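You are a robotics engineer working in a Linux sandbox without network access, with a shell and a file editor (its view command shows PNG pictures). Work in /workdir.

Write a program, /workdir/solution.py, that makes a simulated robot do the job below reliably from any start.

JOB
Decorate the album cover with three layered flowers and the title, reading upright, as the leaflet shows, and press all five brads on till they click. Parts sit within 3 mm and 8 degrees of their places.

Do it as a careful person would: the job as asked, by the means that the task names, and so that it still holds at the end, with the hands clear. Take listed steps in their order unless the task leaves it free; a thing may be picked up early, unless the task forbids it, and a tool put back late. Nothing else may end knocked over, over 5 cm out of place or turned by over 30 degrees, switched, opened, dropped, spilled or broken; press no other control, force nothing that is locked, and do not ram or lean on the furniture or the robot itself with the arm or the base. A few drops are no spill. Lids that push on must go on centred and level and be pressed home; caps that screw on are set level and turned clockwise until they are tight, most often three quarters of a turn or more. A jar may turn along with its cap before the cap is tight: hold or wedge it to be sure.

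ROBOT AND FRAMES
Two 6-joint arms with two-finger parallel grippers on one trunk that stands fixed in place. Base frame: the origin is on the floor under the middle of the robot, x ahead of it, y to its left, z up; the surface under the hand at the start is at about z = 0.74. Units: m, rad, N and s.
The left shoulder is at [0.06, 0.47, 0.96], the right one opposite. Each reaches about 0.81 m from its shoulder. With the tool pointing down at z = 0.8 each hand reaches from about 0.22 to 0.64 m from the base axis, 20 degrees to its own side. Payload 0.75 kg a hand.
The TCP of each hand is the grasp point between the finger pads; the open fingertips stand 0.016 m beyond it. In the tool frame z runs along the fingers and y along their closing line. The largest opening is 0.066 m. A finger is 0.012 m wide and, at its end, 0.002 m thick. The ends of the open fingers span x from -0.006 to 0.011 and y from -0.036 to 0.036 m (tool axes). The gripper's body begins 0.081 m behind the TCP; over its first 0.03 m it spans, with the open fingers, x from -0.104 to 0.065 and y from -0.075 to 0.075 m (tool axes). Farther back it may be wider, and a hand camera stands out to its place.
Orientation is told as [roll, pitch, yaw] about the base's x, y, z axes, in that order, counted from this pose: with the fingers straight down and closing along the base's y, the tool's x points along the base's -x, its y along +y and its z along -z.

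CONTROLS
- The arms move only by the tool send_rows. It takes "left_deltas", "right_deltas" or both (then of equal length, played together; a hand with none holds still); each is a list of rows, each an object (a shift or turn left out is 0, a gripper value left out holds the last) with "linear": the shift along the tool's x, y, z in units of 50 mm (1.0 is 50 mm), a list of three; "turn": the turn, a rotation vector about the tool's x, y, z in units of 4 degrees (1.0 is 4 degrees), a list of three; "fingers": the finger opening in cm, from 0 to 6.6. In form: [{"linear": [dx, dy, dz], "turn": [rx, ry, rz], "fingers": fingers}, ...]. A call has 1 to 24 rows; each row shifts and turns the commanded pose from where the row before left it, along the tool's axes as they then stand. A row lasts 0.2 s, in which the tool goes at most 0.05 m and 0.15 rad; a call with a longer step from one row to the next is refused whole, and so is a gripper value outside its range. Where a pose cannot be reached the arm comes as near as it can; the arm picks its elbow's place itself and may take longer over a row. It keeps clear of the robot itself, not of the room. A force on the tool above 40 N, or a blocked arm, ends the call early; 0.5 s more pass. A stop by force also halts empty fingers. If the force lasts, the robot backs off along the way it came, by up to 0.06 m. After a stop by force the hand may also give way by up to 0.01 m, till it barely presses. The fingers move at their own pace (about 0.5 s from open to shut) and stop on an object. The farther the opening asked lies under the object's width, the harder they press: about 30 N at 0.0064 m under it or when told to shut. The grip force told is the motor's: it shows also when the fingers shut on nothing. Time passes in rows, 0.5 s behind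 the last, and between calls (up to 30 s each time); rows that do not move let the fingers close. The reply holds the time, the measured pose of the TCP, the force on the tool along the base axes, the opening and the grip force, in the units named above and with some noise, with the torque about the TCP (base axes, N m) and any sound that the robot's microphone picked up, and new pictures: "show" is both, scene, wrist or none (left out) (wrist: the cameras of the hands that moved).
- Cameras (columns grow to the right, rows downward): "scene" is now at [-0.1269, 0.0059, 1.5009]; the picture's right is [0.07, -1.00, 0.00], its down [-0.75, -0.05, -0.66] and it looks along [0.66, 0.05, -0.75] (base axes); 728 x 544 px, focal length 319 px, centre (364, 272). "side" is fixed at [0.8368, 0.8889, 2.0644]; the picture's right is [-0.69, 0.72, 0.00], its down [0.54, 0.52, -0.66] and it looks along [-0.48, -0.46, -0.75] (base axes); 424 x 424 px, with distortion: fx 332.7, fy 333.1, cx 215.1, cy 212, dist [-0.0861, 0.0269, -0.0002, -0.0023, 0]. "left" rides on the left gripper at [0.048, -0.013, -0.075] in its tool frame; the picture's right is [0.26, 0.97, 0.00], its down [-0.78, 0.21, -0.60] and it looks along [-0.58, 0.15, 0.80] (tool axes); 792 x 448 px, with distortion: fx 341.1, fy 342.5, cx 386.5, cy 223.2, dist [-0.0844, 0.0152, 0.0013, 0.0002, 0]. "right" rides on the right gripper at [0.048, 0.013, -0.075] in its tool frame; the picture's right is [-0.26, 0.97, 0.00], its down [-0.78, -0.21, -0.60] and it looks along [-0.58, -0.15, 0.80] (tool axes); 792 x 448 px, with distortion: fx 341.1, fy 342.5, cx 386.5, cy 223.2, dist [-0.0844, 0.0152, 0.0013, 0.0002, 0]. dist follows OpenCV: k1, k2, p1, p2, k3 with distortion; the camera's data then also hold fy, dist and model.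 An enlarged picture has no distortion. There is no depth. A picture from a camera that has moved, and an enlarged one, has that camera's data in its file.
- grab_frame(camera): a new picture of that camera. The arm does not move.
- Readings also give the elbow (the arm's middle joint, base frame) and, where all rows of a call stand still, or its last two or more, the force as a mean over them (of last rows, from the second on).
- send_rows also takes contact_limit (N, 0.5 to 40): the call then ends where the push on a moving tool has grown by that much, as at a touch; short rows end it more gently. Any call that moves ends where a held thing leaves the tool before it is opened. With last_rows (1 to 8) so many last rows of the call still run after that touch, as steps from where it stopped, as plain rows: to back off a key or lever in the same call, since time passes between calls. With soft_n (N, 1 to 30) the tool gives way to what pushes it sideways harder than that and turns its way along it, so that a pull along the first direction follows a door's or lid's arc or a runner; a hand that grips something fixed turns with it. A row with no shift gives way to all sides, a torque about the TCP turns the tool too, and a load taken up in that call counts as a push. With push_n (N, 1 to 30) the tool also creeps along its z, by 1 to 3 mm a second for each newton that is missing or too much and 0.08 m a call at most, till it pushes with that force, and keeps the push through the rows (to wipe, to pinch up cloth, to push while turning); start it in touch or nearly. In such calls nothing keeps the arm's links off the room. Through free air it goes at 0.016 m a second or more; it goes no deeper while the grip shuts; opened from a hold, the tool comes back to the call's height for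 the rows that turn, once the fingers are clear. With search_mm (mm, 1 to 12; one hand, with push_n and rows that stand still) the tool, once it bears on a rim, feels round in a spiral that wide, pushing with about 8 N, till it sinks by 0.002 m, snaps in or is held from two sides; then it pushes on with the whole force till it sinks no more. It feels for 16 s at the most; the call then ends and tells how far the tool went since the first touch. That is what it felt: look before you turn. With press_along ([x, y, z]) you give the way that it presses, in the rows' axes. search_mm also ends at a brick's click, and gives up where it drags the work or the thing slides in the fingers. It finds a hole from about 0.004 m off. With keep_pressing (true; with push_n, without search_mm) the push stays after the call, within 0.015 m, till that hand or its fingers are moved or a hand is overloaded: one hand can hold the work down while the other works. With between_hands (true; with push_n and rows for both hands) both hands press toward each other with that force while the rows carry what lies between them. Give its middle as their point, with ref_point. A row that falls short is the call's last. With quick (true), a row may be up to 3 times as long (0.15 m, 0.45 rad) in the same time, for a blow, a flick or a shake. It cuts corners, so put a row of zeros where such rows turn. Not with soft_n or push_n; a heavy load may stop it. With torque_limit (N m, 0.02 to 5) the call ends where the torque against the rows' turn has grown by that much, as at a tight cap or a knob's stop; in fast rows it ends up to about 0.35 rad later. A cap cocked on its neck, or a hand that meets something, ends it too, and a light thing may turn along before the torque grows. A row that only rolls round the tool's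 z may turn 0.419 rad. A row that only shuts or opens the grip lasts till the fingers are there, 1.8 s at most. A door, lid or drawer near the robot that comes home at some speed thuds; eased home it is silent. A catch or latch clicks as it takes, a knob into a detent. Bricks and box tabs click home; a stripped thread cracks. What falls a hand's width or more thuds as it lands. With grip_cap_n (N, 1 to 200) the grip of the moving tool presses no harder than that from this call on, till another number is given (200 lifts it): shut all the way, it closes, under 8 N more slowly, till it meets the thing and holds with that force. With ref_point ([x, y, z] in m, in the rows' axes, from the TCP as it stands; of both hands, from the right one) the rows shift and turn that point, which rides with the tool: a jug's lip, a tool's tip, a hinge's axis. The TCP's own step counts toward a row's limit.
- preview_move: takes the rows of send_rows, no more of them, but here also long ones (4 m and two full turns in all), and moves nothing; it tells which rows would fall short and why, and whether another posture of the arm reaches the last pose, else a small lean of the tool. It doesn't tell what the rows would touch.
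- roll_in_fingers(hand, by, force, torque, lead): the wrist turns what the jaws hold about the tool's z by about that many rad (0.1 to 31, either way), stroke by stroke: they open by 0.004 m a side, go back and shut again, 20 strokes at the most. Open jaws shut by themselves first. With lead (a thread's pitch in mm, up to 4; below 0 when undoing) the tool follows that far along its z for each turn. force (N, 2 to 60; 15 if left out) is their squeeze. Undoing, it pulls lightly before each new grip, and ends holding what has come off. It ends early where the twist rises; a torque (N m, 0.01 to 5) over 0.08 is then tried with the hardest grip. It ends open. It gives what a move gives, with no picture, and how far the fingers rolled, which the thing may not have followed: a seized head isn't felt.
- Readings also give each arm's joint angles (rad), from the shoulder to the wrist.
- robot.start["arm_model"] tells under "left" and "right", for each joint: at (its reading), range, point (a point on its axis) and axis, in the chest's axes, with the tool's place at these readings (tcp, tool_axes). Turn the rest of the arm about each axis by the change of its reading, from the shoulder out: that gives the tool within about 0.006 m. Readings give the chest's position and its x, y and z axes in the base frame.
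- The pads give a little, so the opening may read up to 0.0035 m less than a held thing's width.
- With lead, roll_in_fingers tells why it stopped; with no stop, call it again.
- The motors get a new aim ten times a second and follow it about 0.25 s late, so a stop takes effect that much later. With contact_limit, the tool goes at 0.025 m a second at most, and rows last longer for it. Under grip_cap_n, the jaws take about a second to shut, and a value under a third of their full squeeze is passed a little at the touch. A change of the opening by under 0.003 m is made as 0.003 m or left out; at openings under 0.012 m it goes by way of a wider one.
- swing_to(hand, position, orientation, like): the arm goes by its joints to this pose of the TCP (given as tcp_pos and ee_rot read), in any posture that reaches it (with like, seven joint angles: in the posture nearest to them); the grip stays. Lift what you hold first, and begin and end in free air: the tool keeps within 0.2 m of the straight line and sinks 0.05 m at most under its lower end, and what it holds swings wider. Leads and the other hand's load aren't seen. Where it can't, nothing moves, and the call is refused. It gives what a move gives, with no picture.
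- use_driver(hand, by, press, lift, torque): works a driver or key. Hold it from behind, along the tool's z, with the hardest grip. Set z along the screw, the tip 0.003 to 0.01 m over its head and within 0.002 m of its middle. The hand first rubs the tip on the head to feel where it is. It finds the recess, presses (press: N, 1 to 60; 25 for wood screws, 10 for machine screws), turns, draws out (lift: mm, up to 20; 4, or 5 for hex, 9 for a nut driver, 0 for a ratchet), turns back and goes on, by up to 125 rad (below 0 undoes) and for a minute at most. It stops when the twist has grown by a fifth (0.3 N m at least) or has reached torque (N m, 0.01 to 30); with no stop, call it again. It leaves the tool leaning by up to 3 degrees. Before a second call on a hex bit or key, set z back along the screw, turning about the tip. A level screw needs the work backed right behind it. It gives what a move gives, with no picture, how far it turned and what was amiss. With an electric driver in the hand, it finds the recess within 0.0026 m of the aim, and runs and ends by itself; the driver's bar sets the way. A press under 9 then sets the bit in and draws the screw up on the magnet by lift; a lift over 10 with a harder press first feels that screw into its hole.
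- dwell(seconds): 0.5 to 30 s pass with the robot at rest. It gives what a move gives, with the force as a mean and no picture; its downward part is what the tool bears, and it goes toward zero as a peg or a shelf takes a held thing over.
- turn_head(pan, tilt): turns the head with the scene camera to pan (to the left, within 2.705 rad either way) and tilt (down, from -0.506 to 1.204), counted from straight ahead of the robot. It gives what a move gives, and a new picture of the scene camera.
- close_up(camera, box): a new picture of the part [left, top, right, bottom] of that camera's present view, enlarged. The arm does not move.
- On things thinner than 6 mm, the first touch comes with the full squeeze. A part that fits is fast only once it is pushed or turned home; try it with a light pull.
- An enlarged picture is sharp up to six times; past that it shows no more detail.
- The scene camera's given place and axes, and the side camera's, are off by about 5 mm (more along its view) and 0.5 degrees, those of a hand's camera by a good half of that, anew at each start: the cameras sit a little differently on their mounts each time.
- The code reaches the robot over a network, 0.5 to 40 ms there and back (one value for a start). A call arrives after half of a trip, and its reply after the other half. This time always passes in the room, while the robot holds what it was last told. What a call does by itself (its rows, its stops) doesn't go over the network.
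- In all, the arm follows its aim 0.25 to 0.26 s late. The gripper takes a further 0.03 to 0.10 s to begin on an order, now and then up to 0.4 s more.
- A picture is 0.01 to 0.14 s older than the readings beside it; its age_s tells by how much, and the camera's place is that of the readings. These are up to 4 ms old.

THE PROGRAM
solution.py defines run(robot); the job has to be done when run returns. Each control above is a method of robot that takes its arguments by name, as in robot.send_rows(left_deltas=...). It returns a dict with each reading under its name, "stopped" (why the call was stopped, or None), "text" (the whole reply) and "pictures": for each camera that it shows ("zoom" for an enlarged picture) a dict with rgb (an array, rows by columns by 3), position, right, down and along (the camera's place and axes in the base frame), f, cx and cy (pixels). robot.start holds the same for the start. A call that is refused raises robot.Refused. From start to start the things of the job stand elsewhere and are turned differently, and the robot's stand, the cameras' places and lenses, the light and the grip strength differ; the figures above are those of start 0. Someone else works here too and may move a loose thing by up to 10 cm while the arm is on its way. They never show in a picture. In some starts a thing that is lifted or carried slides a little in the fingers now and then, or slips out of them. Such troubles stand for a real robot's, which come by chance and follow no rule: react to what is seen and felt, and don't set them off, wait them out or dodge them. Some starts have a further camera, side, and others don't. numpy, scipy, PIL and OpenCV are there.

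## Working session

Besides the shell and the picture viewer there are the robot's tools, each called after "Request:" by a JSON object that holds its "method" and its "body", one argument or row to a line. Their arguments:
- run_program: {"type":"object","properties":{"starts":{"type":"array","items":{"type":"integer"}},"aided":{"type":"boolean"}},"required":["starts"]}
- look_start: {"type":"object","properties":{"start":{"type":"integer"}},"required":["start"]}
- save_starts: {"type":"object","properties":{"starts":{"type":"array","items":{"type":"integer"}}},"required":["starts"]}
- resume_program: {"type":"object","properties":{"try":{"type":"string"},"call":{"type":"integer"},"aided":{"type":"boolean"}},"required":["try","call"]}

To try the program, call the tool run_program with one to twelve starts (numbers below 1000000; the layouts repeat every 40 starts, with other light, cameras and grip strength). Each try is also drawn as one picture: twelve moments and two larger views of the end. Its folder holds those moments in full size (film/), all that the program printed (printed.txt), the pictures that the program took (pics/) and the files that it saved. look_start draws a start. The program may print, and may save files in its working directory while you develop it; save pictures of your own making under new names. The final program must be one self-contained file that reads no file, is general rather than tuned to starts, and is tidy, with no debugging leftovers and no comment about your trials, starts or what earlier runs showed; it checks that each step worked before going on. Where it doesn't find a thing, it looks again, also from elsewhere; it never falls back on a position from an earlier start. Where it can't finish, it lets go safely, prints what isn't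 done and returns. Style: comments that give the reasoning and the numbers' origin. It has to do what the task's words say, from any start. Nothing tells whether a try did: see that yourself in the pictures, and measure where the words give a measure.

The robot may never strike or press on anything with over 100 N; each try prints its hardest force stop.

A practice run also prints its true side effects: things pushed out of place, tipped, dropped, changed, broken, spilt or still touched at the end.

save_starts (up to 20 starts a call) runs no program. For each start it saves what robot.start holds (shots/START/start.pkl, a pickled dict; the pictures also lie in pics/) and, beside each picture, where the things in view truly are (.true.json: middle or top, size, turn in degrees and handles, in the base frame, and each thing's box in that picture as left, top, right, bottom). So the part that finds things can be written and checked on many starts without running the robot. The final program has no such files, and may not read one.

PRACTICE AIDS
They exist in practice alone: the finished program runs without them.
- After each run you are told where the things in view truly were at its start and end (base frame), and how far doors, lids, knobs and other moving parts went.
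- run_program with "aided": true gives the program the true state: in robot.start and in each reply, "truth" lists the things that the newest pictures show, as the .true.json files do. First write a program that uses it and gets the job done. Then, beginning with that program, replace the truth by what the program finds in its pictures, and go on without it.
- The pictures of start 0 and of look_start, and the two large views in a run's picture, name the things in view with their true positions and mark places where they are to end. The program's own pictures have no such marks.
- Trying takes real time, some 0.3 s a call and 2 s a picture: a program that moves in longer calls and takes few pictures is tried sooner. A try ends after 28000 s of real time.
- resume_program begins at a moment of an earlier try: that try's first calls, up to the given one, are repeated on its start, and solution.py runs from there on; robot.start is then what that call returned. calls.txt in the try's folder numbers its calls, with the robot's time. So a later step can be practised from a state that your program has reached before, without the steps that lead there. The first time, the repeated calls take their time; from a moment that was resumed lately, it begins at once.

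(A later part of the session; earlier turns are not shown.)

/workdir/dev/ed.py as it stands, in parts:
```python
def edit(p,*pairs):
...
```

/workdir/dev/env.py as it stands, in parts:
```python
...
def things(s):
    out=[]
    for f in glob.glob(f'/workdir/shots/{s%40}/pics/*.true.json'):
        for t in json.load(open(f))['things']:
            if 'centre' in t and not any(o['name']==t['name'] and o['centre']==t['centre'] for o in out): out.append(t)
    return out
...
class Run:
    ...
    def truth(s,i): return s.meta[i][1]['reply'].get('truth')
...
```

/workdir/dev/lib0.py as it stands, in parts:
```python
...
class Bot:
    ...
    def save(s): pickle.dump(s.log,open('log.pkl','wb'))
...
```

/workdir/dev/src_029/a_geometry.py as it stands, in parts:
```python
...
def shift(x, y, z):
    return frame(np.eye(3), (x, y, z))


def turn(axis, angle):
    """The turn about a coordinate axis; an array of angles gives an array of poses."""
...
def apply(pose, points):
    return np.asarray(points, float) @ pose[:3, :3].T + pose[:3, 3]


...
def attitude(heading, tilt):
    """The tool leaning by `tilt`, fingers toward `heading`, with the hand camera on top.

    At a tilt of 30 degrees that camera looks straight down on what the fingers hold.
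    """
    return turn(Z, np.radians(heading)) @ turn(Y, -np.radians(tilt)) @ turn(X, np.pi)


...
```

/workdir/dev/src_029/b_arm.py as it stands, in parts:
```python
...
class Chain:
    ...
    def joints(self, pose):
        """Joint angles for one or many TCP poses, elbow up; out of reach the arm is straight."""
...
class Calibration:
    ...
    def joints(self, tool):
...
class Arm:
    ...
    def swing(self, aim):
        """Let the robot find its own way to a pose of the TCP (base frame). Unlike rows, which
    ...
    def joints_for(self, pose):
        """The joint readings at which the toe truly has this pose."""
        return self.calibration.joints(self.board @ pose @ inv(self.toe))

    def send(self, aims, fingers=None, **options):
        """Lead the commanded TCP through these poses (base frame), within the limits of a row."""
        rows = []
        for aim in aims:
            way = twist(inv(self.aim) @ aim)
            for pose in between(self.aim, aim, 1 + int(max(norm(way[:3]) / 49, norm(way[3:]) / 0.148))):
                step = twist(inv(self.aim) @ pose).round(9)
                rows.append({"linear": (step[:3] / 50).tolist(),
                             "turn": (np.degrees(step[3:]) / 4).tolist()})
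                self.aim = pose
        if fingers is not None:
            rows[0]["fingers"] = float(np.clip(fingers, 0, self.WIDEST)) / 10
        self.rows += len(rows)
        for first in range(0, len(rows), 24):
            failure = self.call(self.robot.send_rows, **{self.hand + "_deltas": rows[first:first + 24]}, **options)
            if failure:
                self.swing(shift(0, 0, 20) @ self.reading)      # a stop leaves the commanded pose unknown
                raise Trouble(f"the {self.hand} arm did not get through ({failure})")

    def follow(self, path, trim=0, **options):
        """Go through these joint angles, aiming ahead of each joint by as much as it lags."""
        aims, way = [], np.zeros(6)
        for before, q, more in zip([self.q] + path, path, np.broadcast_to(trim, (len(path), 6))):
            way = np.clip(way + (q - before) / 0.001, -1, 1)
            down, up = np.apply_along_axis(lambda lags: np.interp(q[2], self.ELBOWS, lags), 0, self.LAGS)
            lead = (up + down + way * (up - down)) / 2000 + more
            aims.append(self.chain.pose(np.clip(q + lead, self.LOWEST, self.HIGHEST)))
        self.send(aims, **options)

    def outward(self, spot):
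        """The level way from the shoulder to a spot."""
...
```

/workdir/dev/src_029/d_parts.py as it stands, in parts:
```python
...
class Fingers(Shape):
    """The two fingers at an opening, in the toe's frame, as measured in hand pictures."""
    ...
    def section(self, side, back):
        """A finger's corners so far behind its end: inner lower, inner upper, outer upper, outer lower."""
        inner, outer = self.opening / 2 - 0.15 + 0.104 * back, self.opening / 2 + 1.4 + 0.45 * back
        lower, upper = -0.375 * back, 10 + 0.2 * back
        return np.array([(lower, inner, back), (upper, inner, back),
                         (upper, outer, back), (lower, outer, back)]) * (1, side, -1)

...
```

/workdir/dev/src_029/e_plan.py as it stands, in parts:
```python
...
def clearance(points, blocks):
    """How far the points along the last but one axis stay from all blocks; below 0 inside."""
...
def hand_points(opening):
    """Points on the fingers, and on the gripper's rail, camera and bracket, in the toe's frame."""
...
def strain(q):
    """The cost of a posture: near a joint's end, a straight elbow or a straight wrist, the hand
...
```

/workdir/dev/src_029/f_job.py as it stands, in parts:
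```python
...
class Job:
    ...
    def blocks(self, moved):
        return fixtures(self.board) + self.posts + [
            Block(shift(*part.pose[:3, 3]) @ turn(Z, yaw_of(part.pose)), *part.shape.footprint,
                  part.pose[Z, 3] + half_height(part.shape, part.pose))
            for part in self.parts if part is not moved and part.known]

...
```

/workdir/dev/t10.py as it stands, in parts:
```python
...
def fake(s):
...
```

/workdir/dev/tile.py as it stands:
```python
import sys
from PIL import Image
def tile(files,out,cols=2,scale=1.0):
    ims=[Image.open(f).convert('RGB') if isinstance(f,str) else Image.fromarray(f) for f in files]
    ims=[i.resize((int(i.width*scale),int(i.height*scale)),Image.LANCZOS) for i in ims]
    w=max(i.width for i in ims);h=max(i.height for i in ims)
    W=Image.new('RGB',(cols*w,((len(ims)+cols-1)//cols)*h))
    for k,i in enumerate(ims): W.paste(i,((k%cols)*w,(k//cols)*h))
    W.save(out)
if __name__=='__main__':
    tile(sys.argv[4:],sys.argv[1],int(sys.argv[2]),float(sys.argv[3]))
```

```bash
cd /workdir; sed -n 215,435p src/d_parts.py; cat dev/t12.py; cat dev/env.py; ls runs | grep -E "start(27|67|107|147|187|227|267)$"; ls shots | head -50 | tr '\n' ' '
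```

```text
        points, straight, slanted, likeness = layers[tuple(middle)]

        def on_plane(local):
            rays = apply(trial, local) - camera
            return (camera + rays * (middle - camera)[Z] / rays[:, Z:] - middle)[:, :2] / spacing

        def mean_over(layer, local, weights):
            kernel = np.zeros((2 * border + 1,) * 2, np.float32)
            cells = np.clip(on_plane(local).round().astype(int) + border, 0, 2 * border)
            np.add.at(kernel, tuple(cells.T), weights / len(local))
            return cv2.matchTemplate(layer, kernel, cv2.TM_CCORR)

        outline, along, _ = np.hsplit(shape.outline(view, trial), [3, 6])
        direction = on_plane(outline + 0.01 * along) - on_plane(outline)
        doubled = 2 * np.arctan2(direction[:, X], -direction[:, Y])
        score = ((mean_over(straight, outline, np.cos(doubled)) + mean_over(slanted, outline, np.sin(doubled)))
                 * mean_over(likeness, shape.skin, 1))
        peaks = (score == cv2.dilate(score, np.ones((11, 11), np.uint8))) & (score > max(0.03, score.max() / 4))
        found += [(frame(trial[:3, :3], points[i + border, j + border]), score[i, j])
                  for i, j in np.argwhere(peaks)]
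    return [pose for pose, _ in distinct(found)[:count]]


def nearest_edges(view, pose, edges, reach):
    """For each point of an outline: the sharpest edge within `reach` mm across it.

    Gives that edge's pixel, the outline's normal in pixels per mm, and whether there is an edge.
    """
    points = apply(pose, edges[:, :3])
    pixels = view.project(points)
    normals = (view.project(apply(pose, edges[:, :3] + 0.01 * edges[:, 3:6])) - pixels)[:, ::-1] * (1, -1)
    normals /= norm(normals, axis=1, keepdims=True) + 1e-12
    scale = view.focal[0] / apply(inv(view.pose), pose[:3, 3])[Z]
    within = np.maximum(reach * scale * edges[:, 6:], 1.5)
    half = np.ceil(2 * within.max()) + 5
    steps = np.arange(-half, half + 1) / 2
    profile = view.at(pixels[:, None] + steps[:, None] * normals[:, None])
    slope = gaussian_filter1d(profile, 1.4, axis=1, order=1) / (profile.mean(1, keepdims=True) + 15)
    # A change of hue counts for more than one of brightness, which a shadow makes too.
    strength = norm(slope - 0.6 * slope.mean(-1, keepdims=True), axis=-1)
    best = (strength * (abs(steps) <= within)).argmax(1)
    before, peak, after = (strength[np.arange(len(best)), best + k] for k in (-1, 0, 1))
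    sharp = (peak > np.maximum(before, after)) & (peak > 0.009)
    offset = steps[best] + sharp * (before - after) / (4 * (before - 2 * peak + after) - 1e-12)
    return pixels + offset[:, None] * normals, normals / scale, sharp & view.shows(points)


def refine(view, shape, pose, spread, reaches=(1.5, 0.9, 0.6)):
    """Fit the shape's outline to the picture. Gives the pose and the share of it that is met."""
    def misses(trial):
        gaps = (view.project(apply(trial, edges[:, :3])) - pixels) * normals / edges[:, 6:]
        return gaps.sum(1, keepdims=True)[sharp]

    for reach in reaches:
        edges = np.r_[shape.outline(view, pose), shape.inner]
        pixels, normals, sharp = nearest_edges(view, pose, edges, reach)
        if sharp.sum() < 10:
            return pose, 0.0
        for scale in (reach / 2, reach / 3, reach / 4):
            pose = fit_pose(pose, misses, scale, spread)
    shown = view.shows(apply(pose, edges[:, :3])).sum()
    return pose, np.exp(-(misses(pose) / 0.4) ** 2).sum() / max(shown, 0.55 * len(edges))


def coloured_share(view, shape, colour, pose):
    """The share of the outline that has this colour on its inside and another on its outside."""
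    rim = view.project(apply(pose, shape.outline(view, pose)[:, :3]))
    outward = rim - view.project(pose[:3, 3])
    outward *= 3 / norm(outward, axis=1, keepdims=True)
    shown = view.at(rim - outward, view.free) * view.at(rim + outward, view.free) > 0
    inside, outside = view.at(rim - 1.5 * outward), view.at(rim + outward)
    gap_in, gap_out = colour_gap(view, np.array([inside, outside]), colour)
    differs = (gap_out > gap_in + 0.04) | (inside.sum(1) > 1.06 * outside.sum(1))
    return (shown & differs & (gap_in < 0.12)).sum() / max(shown.sum(), 0.5 * len(rim))


def measure_toe(view, arm):
    """Where the fingertips are relative to the TCP, as seen from the camera's nominal mount."""
    view.pose = arm.mount
    view.free[:] = 1
    fingers = Fingers(arm.width)
    trials = [shift(-0.55 * depth, 0, 16 + depth) for depth in range(-9, 10, 3)]   # along the view
    fits = [refine(view, fingers, pose, [2, 2, 2, 0, 0, 0])
            for trial in trials for pose in search(view, fingers, "black", [trial], 12, 1)]
    return max(fits, key=lambda fit: fit[1], default=(None, 0.0))


def ground(pose):
    """Height of the cover, the board or the table, whichever is uppermost there."""
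    if abs(pose[:2, 3] - COVER_MIDDLE).max() < COVER_HALF:
        return COVER_TOP
    return 0.0 if (abs(pose[:2, 3]) < BOARD_HALF + 1).all() else -BOARD_THICKNESS


def overturned(pose):
    """0 for a part that is upright, 1 on its side and 2 on its head."""
    return int(round(1 - pose[Z, Z]))


def half_height(shape, pose):
    return shape.radius if overturned(pose) == 1 else shape.height / 2


class Part:
    """One thing to put on the cover: what it looks like, where it is and where it belongs."""

    def __init__(self, name, shape, colour, place, tip):
        self.name, self.shape, self.colour = name, shape, colour
        self.place = place              # poses are those of a part's middle
        self.tip = tip                  # the height of its post
        self.pose = None                # where it was last seen
        self.known = False              # whether it should still be there
        self.done = False

    def fit(self, view, pose, expected=True, rise=0, lean=0):
        """The part's exact pose near this one, and how well it is met.

        Where it is `expected` the outline tells; elsewhere the colour has to suit as well. With
        `rise` its height is fitted too, by its size, and with `lean` its slope.
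        """
        spread = [2, 2, rise, lean, lean, 0.1 if self.shape.period or overturned(pose) == 1 else 0]
        pose, quality, form = max(((*refine(view, form, pose, spread), form) for form in self.shape.forms()),
                                  key=lambda fit: fit[1])
        if not expected:
            quality *= (self.off_colour(view, pose) < 0.1) * coloured_share(view, form, self.colour, pose)
        return pose, quality

    def off_colour(self, view, pose):
        skin = apply(pose, self.shape.skin)
        colours = view.colours(skin)[view.shows(skin)]
        return np.median(colour_gap(view, colours, self.colour)) if len(colours) > 4 else 1.0

    def resting(self, view, pose):
        """The pose moved along the line of sight until the part rests on what is there."""
        half = half_height(self.shape, pose)
        supports = [(self.place[Z, 3] - half, [self.place[:2, 3]], 3.5)]
        if isinstance(self.shape, Rosette):
            supports.append((STAND_TOP, STANDS, 3))
        if isinstance(self.shape, Title):
            supports.append((TITLE_REST_TOP, [TITLE_REST], 15))
        for level, spots, within in supports:
            there = view.slid(pose, level + half)
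            if norm(there[:2, 3] - spots, axis=1).min() < within:
                return there
        return next(view.slid(pose, level + half) for level in (COVER_TOP, 0, -BOARD_THICKNESS)
                    if ground(view.slid(pose, level + half)) >= level)

    def leaning(self, view, level):
        """The best fit, near a level pose, of a part that is propped up on one side."""
        fits = [(level, 0.0)]
        for slope, axis in itertools.product((0.25, 0.5, 0.75), ring(1, 0, 12)):
            trial = nudged(view.slid(level, ground(level) + 2 + 18 * slope), np.r_[0, 0, 0, slope * axis])
            for rough in search(view, self.shape, self.colour, trial @ turn(Z, np.array([0, -0.3, 0.3])), 6, 1):
                fits.append(self.fit(view, self.fit(view, rough, True, 3, 0.1)[0], False, 3, 0.1))
        return max(fits, key=lambda fit: fit[1])

    def examine(self, view, rough, expected=False):
        """The best fit at a rough find, among the ways in which such a part can lie."""
        if isinstance(self.shape, Rosette):
            trials = [rough @ turn(Z, share * self.shape.period) for share in (0, 1 / 3, -1 / 3)]
        elif isinstance(self.shape, Brad):
            trials = [shift(*rough[:3, 3]) @ attitude for attitude in self.shape.attitudes]
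        else:
            trials = [rough]
        fits = [self.fit(view, self.resting(view, trial), expected) for trial in trials]
        if isinstance(self.shape, Brad):
            if not view.near:           # from afar it is a few pixels: the hand will see how it lies
                return fits[0][0], max(quality for _, quality in fits)
            NOTE('brad', q=np.round([fits[0][1], fits[1][1], max(f[1] for f in fits[2:]), Brad.shows_hole(view, fits[1][0])], 2), at=fits[0][0][:3, 3].round(), index=view.index)
            del fits[0 if Brad.shows_hole(view, fits[1][0]) else 1]     # from above, both are round
        pose, quality = max(fits, key=lambda fit: fit[1] - 0.05 * (overturned(fit[0]) == 1))
        if self.shape.period and 0.1 < quality < 0.65:
            leaning = self.leaning(view, pose)      # a flat part that fits so badly may have fallen
            if leaning[1] > max(quality, self.fit(view, pose, False, 3)[1]) + 0.15:
                return leaning
        return pose, quality

    def seen_at(self, view, pose):
        """Keep a find. Of the poses with the same outline, take the one nearest to the last known
        yaw, unless the title's word says otherwise."""
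        if self.shape.period:
            away = yaw_of(pose) - (0 if self.pose is None else yaw_of(self.pose))
            pose = pose @ turn(Z, wrapped(away, self.shape.period) - away)
        if isinstance(self.shape, Title) and Title.uprightness(view, pose) < -0.25:
            pose = pose @ turn(Z, np.pi)
        self.pose, self.known = pose, True

    def goal(self, pose):
        """Where to bring it from this pose: a brad may stay turned as it is, a rosette by whole petals."""
        away = yaw_of(pose) - yaw_of(self.place)
        if isinstance(self.shape, Rosette):
            away -= wrapped(away, self.shape.period)
        return self.place if isinstance(self.shape, Title) else self.place @ turn(Z, away)

    def sightings(self, view, around, reach, levels, count=2):
        """Such parts within `reach` of a spot, lying at about one of these levels; the best first."""
        trials = [shift(*around[:2], level + self.shape.height / 2) @ attitude
                  for level in levels for attitude in self.shape.attitudes]
        finds = [self.examine(view, rough) for rough in search(view, self.shape, self.colour, trials, reach, count)]
        return distinct([(pose, quality, view) for pose, quality in finds if quality > 0.5])

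    def threaded(self, pose):
        """How deep the post is in the part's hole; 0 or less if it is not."""
        return (apart(pose, self.place) < 3) * (self.tip + self.shape.height / 2 - pose[Z, 3])

    def on_post(self):
        return (self.known and self.pose[Z, Z] > np.cos(np.radians(6))
                and apart(self.pose, self.place) < 2.2 and abs(self.pose[Z, 3] - self.place[Z, 3]) < 2)

    def in_place(self, skew):
        """Whether it is on its post, and turned by less than so many degrees."""
        return self.on_post() and abs(yaw_of(inv(self.goal(self.pose)) @ self.pose)) < np.radians(skew)

    def held_at(self, opening):
        """Whether fingers that have shut this far are on the part; the pads give by up to 3.5 mm."""
        least = Brad.height if isinstance(self.shape, Brad) else self.shape.width
        return least - 3.5 < opening < 1.06 * self.shape.width + 1
from t10 import *
J=fake(27)
for p in J.parts[:-1]: p.done=True; p.pose=p.place
p=J.parts[-1]; p.pose=shift(170,-54,-11)@turn(Z,np.pi)@turn(Y,-np.pi/2); p.known=True
S=Station(p.shape,p.pose,J.arms,J.blocks(p))
for a in J.arms:
    for i,h in enumerate((180,270,0,90)):
        st=np.maximum(strain(a.joints_for(S.toes[i])),0)
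        f,b=hand_points(21)
        cl=[clearance(apply(t,f),J.blocks(p)).round(1) for t in S.toes[i]]
        print(a.hand,h,[(int(t),int(hh),round(float(c),1),round(float(s),1),float(k)) for t,hh,c,s,k in zip(TILTS,HOLDS,S.costs[a][i],st,cl) if np.isfinite(s) and k>-6])
for k in range(6):
    m=next_move(p,J.arms,J.blocks(p)); print(f'{m.cost:.1f} {m.arm.hand[0]} {ht(m.take)}>{ht(m.put)}',m.take[:3,3],m.station.pose[:3,3],overturned(m.station.pose)); p.pose=m.station.pose
    if m.station.final: break
import sys,glob,json,pickle,os,time
sys.path.insert(0,'/workdir/dev')
for _f in sorted(glob.glob('/workdir/src/*.py')): exec(compile(open(_f).read(),_f,'exec'))
def NOTE(*a,**k): NOTES.append((a,k))
NOTES=[]; View.index=None
from tile import tile
from plot import panel
from PIL import Image
np.set_printoptions(suppress=True,linewidth=200,precision=2)
def things(s):
    out=[]
    for f in glob.glob(f'/workdir/shots/{s%40}/pics/*.true.json'):
        for t in json.load(open(f))['things']:
            if 'centre' in t and not any(o['name']==t['name'] and o['centre']==t['centre'] for o in out): out.append(t)
    return out
def true_board(s): return np.r_[[t for t in things(s) if 'board' in t['name']][0]['centre'][:2],.758]*1000
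class Run:
    def __init__(s,n):
        s.dir=sorted(glob.glob(f'/workdir/runs/{int(n):03d}_*'))[0] if '_' not in str(n) else '/workdir/runs/'+n
        s.start=int(s.dir.split('start')[1]); s.log=pickle.load(open(s.dir+'/log.pkl','rb'))
        s.files=[f for f in sorted(glob.glob(s.dir+'/pics/*.png'),key=lambda f:(int(os.path.basename(f).split('_')[0]),f)) if not os.path.basename(f).startswith('000')]
        s.meta=[(p,d) for d in s.log if d['tag']=='call' for p in d['reply']['pictures'].values()]
    def __getitem__(s,tag): return [d for d in s.log if d['tag']==tag]
    def pic(s,i): return dict(s.meta[i][0],rgb=np.array(Image.open(s.files[i]).convert('RGB')))
    def truth(s,i): return s.meta[i][1]['reply'].get('truth')
def runs(a,b=None): return [Run(os.path.basename(d)) for d in sorted(glob.glob('/workdir/runs/*')) if a<=int(os.path.basename(d).split('_')[0])<=(b or a) and os.path.exists(d+'/log.pkl')]
def overlay(v,shape,pose,size=330,label='',extra=()):
    e=np.r_[shape.outline(v,pose),shape.inner]; uv=v.project(apply(pose,e[:,:3])); c=(uv.min(0)+uv.max(0))/2; k=size/((uv.max(0)-uv.min(0)).max()*1.25+16)
    g=np.stack(np.meshgrid(np.arange(size),np.arange(size)),-1); px=(g-size/2)/k+c
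    im=(255*(v.at(px)/255)**.75).astype(np.uint8); im[(v.at(px,v.free)==0)&(g.sum(-1)%9==0)]=(0,0,200)
    p,n,sharp=nearest_edges(v,pose,e,.6)
    for a,b,s in zip(uv,p,sharp):
        cv2.circle(im,tuple(((a-c)*k+size/2).round().astype(int).tolist()),1,(0,255,0) if s else (255,0,255),-1)
    for a in extra: cv2.drawMarker(im,tuple(((v.project(np.array(a,float))-c)*k+size/2).round().astype(int).tolist()),(0,255,255),0,8)
    cv2.putText(im,label,(3,12),0,.42,(255,255,255)); return im
def shape_of(name): return Brad() if 'brad' in name else Title() if 'title' in name else LAYERS[name.split()[0]]
def ht(T): return round(np.degrees(np.arctan2(T[0,1],-T[1,1]))),round(np.degrees(np.arcsin(T[2,0])))
def P(T): return np.r_[T[:3,3],np.degrees(yaw_of(T))].round(1)
def replay(r,upto=10**9):
    st=pickle.load(open(f'/workdir/shots/{r.start%40}/start.pkl','rb')); st=dict(st,**r['start'][0]['reply']); J=Job(type('F',(),{'start':st})); J.board=r['survey'][0]['B']; A={a.hand:a for a in J.arms}
    for a in J.arms: a.board=J.board
    for d in r.log:
        if d['call']>upto: break
        if d['tag']=='call' and 'left_tcp_pos' in d['reply']:
            for a in J.arms: a.take(d['reply'])
        if d['tag']=='look': A[d['hand']].sighted(d['cam'])
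        if d['tag']=='toe': A[d['hand']].toe=d['toe']
    return J
027_start267
0 1 10 11 12 13 14 15 16 17 18 19 2 20 21 22 23 24 25 26 27 28 29 3 30 31 32 33 34 35 36 37 38 39 4 5 6 7 8 9 
```

```bash
cd /workdir/dev; python - <<'E'
from ed import edit
edit('b_arm.py',
("""                self.swing(shift(0, 0, 20) @ self.reading)      # a stop leaves the commanded pose unknown
""","""                self.swing(*self.aims([self.q]))        # a stop leaves the commanded pose unknown
"""),
("""    def follow(self, path, trim=0, **options):
        \"\"\"Go through these joint angles, aiming ahead of each joint by as much as it lags.\"\"\"
""","""    def aims(self, path, trim=0):
        \"\"\"The poses to command for these joint angles: ahead of each joint by as much as it lags.\"\"\"
"""),
("""        self.send(aims, **options)

    def outward""","""        return aims

    def follow(self, path, trim=0, **options):
        self.send(self.aims(path, trim), **options)

    def outward"""))
E
python - <<'E'
import sys; sys.path.insert(0,'/workdir/dev')
from env import *
for t in things(27): print(t)
print(glob.glob('/workdir/shots/27/pics/*'))
r=Run('027_start267'); print(len(r.files)); print([ (i,os.path.basename(f)) for i,f in enumerate(r.files)][:8]); print([(i,os.path.basename(f)) for i,f in enumerate(r.files)][-40:])
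E
```

```text
{'name': 'large paper rosette', 'centre': [0.545, 0.345, 0.772], 'size': [0.052, 0.049, 0.005], 'yaw': -90.0, 'tilt': 0, 'foot_top_z': [0.77, 0.775]}
{'name': 'large paper rosette', 'centre': [0.365, 0.345, 0.772], 'size': [0.052, 0.049, 0.005], 'yaw': -90.0, 'tilt': 0, 'foot_top_z': [0.77, 0.775]}
{'name': 'large paper rosette', 'centre': [0.455, 0.345, 0.772], 'size': [0.052, 0.049, 0.005], 'yaw': -90.0, 'tilt': 0, 'foot_top_z': [0.77, 0.775]}
{'name': 'medium paper rosette', 'centre': [0.365, 0.255, 0.772], 'size': [0.039, 0.037, 0.005], 'yaw': -90.0, 'tilt': 0, 'foot_top_z': [0.77, 0.775]}
{'name': 'medium paper rosette', 'centre': [0.455, 0.255, 0.772], 'size': [0.039, 0.037, 0.005], 'yaw': -90.0, 'tilt': 0, 'foot_top_z': [0.77, 0.775]}
{'name': 'medium paper rosette', 'centre': [0.545, 0.255, 0.772], 'size': [0.039, 0.037, 0.005], 'yaw': -90.0, 'tilt': 0, 'foot_top_z': [0.77, 0.775]}
{'name': 'small paper rosette', 'centre': [0.455, -0.17, 0.772], 'size': [0.028, 0.026, 0.005], 'yaw': -90.0, 'tilt': 0, 'foot_top_z': [0.77, 0.775]}
{'name': 'small paper rosette', 'centre': [0.545, -0.17, 0.772], 'size': [0.028, 0.026, 0.005], 'yaw': -90.0, 'tilt': 0, 'foot_top_z': [0.77, 0.775]}
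{'name': 'small paper rosette', 'centre': [0.365, -0.17, 0.772], 'size': [0.028, 0.026, 0.005], 'yaw': -90.0, 'tilt': 0, 'foot_top_z': [0.77, 0.775]}
{'name': 'title plate', 'centre': [0.35, 0.08, 0.77], 'size': [0.094, 0.032, 0.004], 'yaw': -90.0, 'tilt': 0, 'foot_top_z': [0.768, 0.772], 'box': [280, 218, 287, 228]}
{'name': 'copper brad', 'centre': [0.558, -0.066, 0.763], 'size': [0.014, 0.014, 0.01], 'yaw': -141.0, 'tilt': 0, 'foot_top_z': [0.758, 0.768]}
{'name': 'copper brad', 'centre': [0.611, -0.095, 0.763], 'size': [0.014, 0.014, 0.01], 'yaw': -105.0, 'tilt': 0, 'foot_top_z': [0.758, 0.768]}
{'name': 'copper brad', 'centre': [0.607, -0.182, 0.763], 'size': [0.014, 0.014, 0.01], 'yaw': 164.0, 'tilt': 0, 'foot_top_z': [0.758, 0.768]}
{'name': 'copper brad', 'centre': [0.507, -0.082, 0.763], 'size': [0.014, 0.014, 0.01], 'yaw': -69.0, 'tilt': 0, 'foot_top_z': [0.758, 0.768]}
{'name': 'cover project board', 'centre': [0.465, 0.08, 0.757], 'size': [0.69, 0.33, 0.034], 'yaw': -90.0, 'tilt': 0, 'foot_top_z': [0.74, 0.774], 'box': [270, 197, 343, 270]}
{'name': 'fern album cover', 'centre': [0.505, 0.08, 0.769], 'size': [0.205, 0.205, 0.022], 'yaw': -90.0, 'tilt': 0, 'foot_top_z': [0.758, 0.78], 'box': [288, 215, 326, 237]}
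['/workdir/shots/27/pics/000_scene.png', '/workdir/shots/27/pics/000_left.json', '/workdir/shots/27/pics/000_left.png', '/workdir/shots/27/pics/000_side.true.json', '/workdir/shots/27/pics/000_scene.json', '/workdir/shots/27/pics/000_scene.true.json', '/workdir/shots/27/pics/000_right.true.json', '/workdir/shots/27/pics/000_right.png', '/workdir/shots/27/pics/000_left.true.json', '/workdir/shots/27/pics/000_side.json', '/workdir/shots/27/pics/000_right.json', '/workdir/shots/27/pics/000_side.png']
156
[(0, '004_scene.png'), (1, '005_zoom.png'), (2, '006_zoom.png'), (3, '007_zoom.png'), (4, '008_zoom.png'), (5, '009_zoom.png'), (6, '010_zoom.png'), (7, '014_right.png')]
[(116, '548_left.png'), (117, '550_left.png'), (118, '562_right.png'), (119, '565_right.png'), (120, '569_right.png'), (121, '571_right.png'), (122, '575_right.png'), (123, '580_right.png'), (124, '585_left.png'), (125, '599_right.png'), (126, '602_zoom.png'), (127, '603_zoom.png'), (128, '604_zoom.png'), (129, '605_zoom.png'), (130, '606_zoom.png'), (131, '607_zoom.png'), (132, '611_right.png'), (133, '613_right.png'), (134, '618_left.png'), (135, '624_right.png'), (136, '626_right.png'), (137, '631_left.png'), (138, '633_left.png'), (139, '639_right.png'), (140, '644_left.png'), (141, '651_right.png'), (142, '656_left.png'), (143, '658_left.png'), (144, '661_left.png'), (145, '663_left.png'), (146, '665_left.png'), (147, '667_left.png'), (148, '669_left.png'), (149, '671_left.png'), (150, '674_zoom.png'), (151, '675_zoom.png'), (152, '676_zoom.png'), (153, '677_zoom.png'), (154, '678_zoom.png'), (155, '679_zoom.png')]
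```

```bash
cd /workdir/dev; python - <<'E'
from env import *
r=Run('027_start267')
ims=[np.array(Image.open(r.files[i]).convert('RGB')) for i in (133,134)]
Image.fromarray(np.vstack(ims)).save('/workdir/view/l27.png')
for i in (133,134):
    print([t for t in r.truth(i) if 'leaf' in t['name'] or 'brad' in t['name']])
for d in r['look']:
    if d['index'] in (132,133,134): print(d['index'],d['cam'][:3,3])
E
python t12.py | cut -c1-900
```

```text
[{'name': 'copper brad', 'centre': [0.455, 0.073, 0.77], 'size': [0.014, 0.014, 0.01], 'yaw': -84.0, 'tilt': 0, 'foot_top_z': [0.765, 0.775]}, {'name': 'copper brad', 'centre': [0.56, 0.026, 0.78], 'size': [0.014, 0.014, 0.01], 'yaw': 154.0, 'tilt': 0, 'foot_top_z': [0.775, 0.785]}, {'name': 'flower cover leaflet', 'centre': [0.805, 0.044, 0.873], 'size': [0.42, 0.193, 0.265], 'yaw': -91.0, 'tilt': 0, 'foot_top_z': [0.74, 1.005]}]
[{'name': 'copper brad', 'centre': [0.635, 0.026, 0.747], 'size': [0.014, 0.014, 0.01], 'yaw': -89.0, 'tilt': 90, 'foot_top_z': [0.738, 0.755]}, {'name': 'copper brad', 'centre': [0.455, 0.073, 0.77], 'size': [0.014, 0.014, 0.01], 'yaw': -84.0, 'tilt': 0, 'foot_top_z': [0.765, 0.775]}, {'name': 'copper brad', 'centre': [0.56, 0.026, 0.78], 'size': [0.014, 0.014, 0.01], 'yaw': 154.0, 'tilt': 0, 'foot_top_z': [0.775, 0.785]}, {'name': 'copper brad', 'centre': [0.555, 0.126, 0.78], 'size': [0.014, 0.014, 0.01], 'yaw': -19.0, 'tilt': 0, 'foot_top_z': [0.775, 0.785]}]
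132 [ 158.   -206.81  181.33]
133 [ 158.58 -338.93  183.01]
134 [135.3  -25.03 182.18]
left 180 []
left 270 []
left 0 []
left 90 []
right 180 []
right 270 []
right 0 []
right 90 []
inf l (180, 40, 0)>(0, -48, 0) [171.57 -54.   -13.8 ] [-10. -82.  12.] 0
```

View /workdir/view/l27.png

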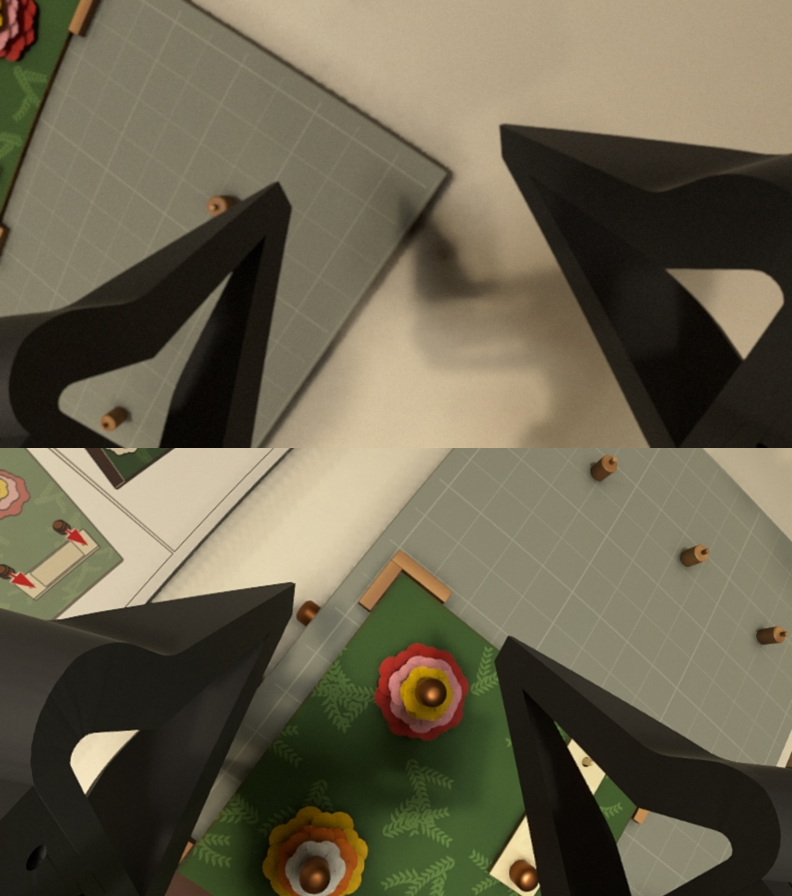

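```bash
cd /workdir/dev; cat x6.py; sed -n 1,30p t10.py | cut -c1-250; cat > t40.py <<'E'
from t10 import *
J=fake(27)
for p in J.parts[:-1]: p.done=True; p.pose=p.place; p.known=True
p=J.parts[-1]; blocks=J.blocks(p); board=[blocks[1]]
arm=J.arms[0]
f,b=hand_points(0)
F=Fingers(0); tips=np.r_[F.section(-1,0),F.section(1,0)]; ups=np.r_[F.section(-1,20),F.section(1,20)]
for y0 in (-66,-42,0,60):
  res=[]
  for sg in range(0,56,5):
    for t in range(-48,49,2):
      for h in (-15,0,15):
        R=turn(X,-np.radians(sg))@attitude(h,t)
        a,u=apply(R,tips),apply(R,ups); dz=-9-a[:,2].min(); a[:,2]+=dz; u[:,2]+=dz
        k=a[:,2]<0; xs=(a[:,0]+(u-a)[:,0]*(-a[:,2])/(u-a)[:,2])[k]; dx=165-xs.min()
        low=a[a[:,2].argmin()]
        T=shift(dx,y0-low[1],dz)@R; q=arm.joints_for(T); s=strain(q)
        if np.isfinite(s): res.append((round(low[0]+dx,1),sg,t,h,round(float(s),1),float(clearance(apply(T,b),blocks).round()),q.round(2)))
  print(y0)
  for r in [r for r in sorted(res,key=lambda r:r[0]) if r[5]>2][:4]: print('  ',r)
  for r in [r for r in sorted(res,key=lambda r:r[0]) if r[5]>2 and r[2]>0][:2]: print('  ',r)
E
python t40.py
```

```text
def work(self):
    try_in_turn(self.map_board, (0, 0.9), (0.3, 0.85), (-0.3, 0.85), (0, 0.7))
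    for arm in reversed(self.arms):
        try_in_turn(self.calibrate, (arm, -10), (arm, 20), (arm, 50))
    for part in self.parts[-5:]:
        if part.known and ground(part.pose) >= 0: continue
        for k in range(6):
            try:
                self.free_hands(part)
                if not part.known and not self.find(part):
                    print('not found'); break
                if ground(part.pose) >= 0 and not overturned(part.pose):
                    print('OK', part.pose[:3,3].round(1)); break
                move, grip = self.approach(part, next_move)
                print('move', move.arm.hand, round(move.cost,1), part.pose[:3,3].round(1), overturned(part.pose), 'tilt', np.degrees(np.arcsin(move.take[Z,X])).round(), np.degrees(np.arcsin(move.put[Z,X])).round(), move.station.final)
                if move.station.final:
                    self.pick(move.arm, part, grip); self.free_hands(part); part.known=False
                else:
                    self.carry(part, move, grip)
            except Trouble as trouble:
                print('trouble', trouble); NOTE('trouble', text=str(trouble)); part.known=False
Job.work=work
from env import *
import sys
def NOTE(*a,**k): pass
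def fake(s):
    st=pickle.load(open(f'/workdir/shots/{s}/start.pkl','rb')); J=Job(type('F',(),{'start':st})); J.board=shift(*true_board(s))
    for a in J.arms: a.board=J.board; a.q=Arm.PARKED
    def fp(v,near,tip): p=shift(*near,3); J.posts.append(Block(p,0,0,2.5,tip)); return p
    J.find_post=fp; J.list_parts(None)
    P={f'{n} {c} rosette':(x,y,14.5) for n,y,cs in(('large',265,'white red yellow'),('medium',175,'pink orange brown'),('small',-250,'white teal yellow')) for x,c in zip((80,-10,-100),cs.split())}; P['title']=(-115,0,12)
    br=[t for t in things(s) if 'brad' in t['name']]
    if s==28: br.insert(0,{'centre':[.638,-.2,.745]})
    for p in J.parts:
        if p.name in P: p.pose=shift(*P[p.name])
        elif br: t=br.pop(); p.pose=shift(*(np.array(t['centre'])*1000-true_board(s)))@turn(Y,-np.radians(round(t.get('tilt',0)/90)*90))
        p.known=p.pose is not None
    return J
def ht(T):
    return round(np.degrees(np.arctan2(T[0,1],-T[1,1]))),round(np.degrees(np.arcsin(T[2,0]))),round(np.degrees(np.arcsin(T[2,1])))
if __name__=='__main__':
  for s in [int(a) for a in sys.argv[1:] if a[0]!='-']:
    J=fake(s); print('start',s,J.board[:2,3])
    for p in J.parts:
        if p.pose is None: continue
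        if '-b' in sys.argv and 'brad' not in p.name: p.done=True; p.pose=p.place; continue
        line=f'  {p.name:22s}{p.pose[:3,3]}'
        worst=0
        for k in range(9):
            t=time.time()
            try: m=next_move(p,J.arms,J.blocks(p))
            except Trouble as e: line+=' '+str(e); worst=99; break
-66
-42
0
   (np.float64(174.0), 20, 20, -15, 21.0, 17.0, array([ 0.54,  1.22,  0.6 ,  0.25,  0.82, -2.93]))
   (np.float64(174.5), 15, 24, -15, 7.7, 17.0, array([ 0.57,  1.19,  0.65,  0.11,  0.76, -2.83]))
   (np.float64(174.9), 20, 22, -15, 8.3, 17.0, array([ 0.54,  1.18,  0.68,  0.24,  0.74, -2.93]))
   (np.float64(175.4), 10, 26, -15, 16.6, 16.0, array([ 0.6 ,  1.21,  0.6 , -0.02,  0.8 , -2.75]))
   (np.float64(174.0), 20, 20, -15, 21.0, 17.0, array([ 0.54,  1.22,  0.6 ,  0.25,  0.82, -2.93]))
   (np.float64(174.5), 15, 24, -15, 7.7, 17.0, array([ 0.57,  1.19,  0.65,  0.11,  0.76, -2.83]))
60
   (np.float64(172.4), 15, 14, 0, 12.2, 37.0, array([ 0.48,  1.2 ,  0.57,  0.13,  1.03, -2.67]))
   (np.float64(172.5), 20, 12, 0, 9.8, 40.0, array([ 0.45,  1.2 ,  0.59,  0.25,  1.02, -2.75]))
   (np.float64(172.6), 25, 10, 0, 11.9, 43.0, array([ 0.42,  1.2 ,  0.6 ,  0.37,  1.02, -2.83]))
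   (np.float64(172.6), 35, 8, -15, 12.0, 20.0, array([0.35, 1.2 , 0.69, 0.67, 0.97, 2.97]))
   (np.float64(172.4), 15, 14, 0, 12.2, 37.0, array([ 0.48,  1.2 ,  0.57,  0.13,  1.03, -2.67]))
   (np.float64(172.5), 20, 12, 0, 9.8, 40.0, array([ 0.45,  1.2 ,  0.59,  0.25,  1.02, -2.75]))
```

```bash
cd /workdir/dev; cat > t41.py <<'E'
from t10 import *
J=fake(27)
for p in J.parts[:-1]: p.done=True; p.pose=p.place; p.known=True
p=J.parts[-1]; blocks=J.blocks(p)
f,b=hand_points(0)
F=Fingers(0); tips=np.r_[F.section(-1,0),F.section(1,0)]; ups=np.r_[F.section(-1,20),F.section(1,20)]
for arm in J.arms:
 for y0 in (-64,-54,-44):
  res=[]
  for h in range(-65,66,5):
    if h*arm.chain.sign<10: continue
    for t in range(30,54,2):
      for sp in range(0,360,15):
        R=attitude(h,t)@turn(Z,np.radians(sp))
        a,u=apply(R,tips),apply(R,ups); dz=-8-a[:,2].min(); a[:,2]+=dz; u[:,2]+=dz
        k=a[:,2]<0; xs=(a[:,0]+(u-a)[:,0]*(-a[:,2])/(u-a)[:,2])[k]; dx=165-xs.min()
        low=a[a[:,2].argmin()]
        T=shift(dx,y0-low[1],dz)@R; q=arm.chain.joints(arm.board@T@inv(arm.toe)); s=strain(q)
        if np.isfinite(s): res.append((round(float(low[0]+dx),1),h,t,sp,round(float(s),1),float(clearance(apply(T,b),blocks).round()),q.round(2)))
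  print(arm.hand,y0,len(res))
  for r in [r for r in sorted(res,key=lambda r:r[0]) if r[5]>2][:4]: print('  ',r)
E
python t41.py; python - <<'E'
import pickle
st=pickle.load(open('/workdir/shots/27/start.pkl','rb'))
m=st['arm_model']['left']
print([j['range'] for j in (m['joints'] if 'joints' in m else m)])
E
```

```text
left -64 13
   (177.3, -45, 50, 150, 20.0, 5.0, array([0.62, 1.22, 0.74, 0.38, 0.34, 0.06]))
   (178.2, -35, 50, 165, 17.5, 5.0, array([ 0.67,  1.21,  0.75, -0.16,  0.31,  0.45]))
   (178.3, -40, 50, 165, 17.6, 4.0, array([0.65, 1.21, 0.75, 0.12, 0.31, 0.12]))
   (179.1, -40, 50, 150, 19.5, 5.0, array([0.65, 1.22, 0.74, 0.13, 0.31, 0.37]))
left -54 102
   (174.8, -45, 46, 150, 13.5, 6.0, array([0.62, 1.21, 0.72, 0.3 , 0.43, 0.14]))
   (175.9, -45, 48, 150, 9.5, 4.0, array([0.61, 1.19, 0.77, 0.36, 0.37, 0.07]))
   (176.3, -40, 46, 150, 12.3, 8.0, array([0.64, 1.2 , 0.73, 0.11, 0.41, 0.38]))
   (176.6, -30, 46, 165, 16.4, 11.0, array([ 0.68,  1.21,  0.71, -0.28,  0.44,  0.62]))
left -44 432
   (173.2, -45, 42, 150, 14.1, 5.0, array([0.61, 1.21, 0.68, 0.24, 0.54, 0.19]))
   (173.8, -45, 44, 150, 7.5, 3.0, array([0.6 , 1.19, 0.74, 0.28, 0.47, 0.14]))
   (174.3, -40, 42, 150, 11.6, 10.0, array([0.63, 1.2 , 0.69, 0.1 , 0.51, 0.38]))
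   (175.2, -40, 44, 150, 7.0, 7.0, array([0.62, 1.18, 0.75, 0.12, 0.44, 0.36]))
right -64 0
right -54 0
right -44 0Traceback (most recent call last):
  File "<stdin>", line 4, in <module>
TypeError: string indices must be integers, not 'str'
```

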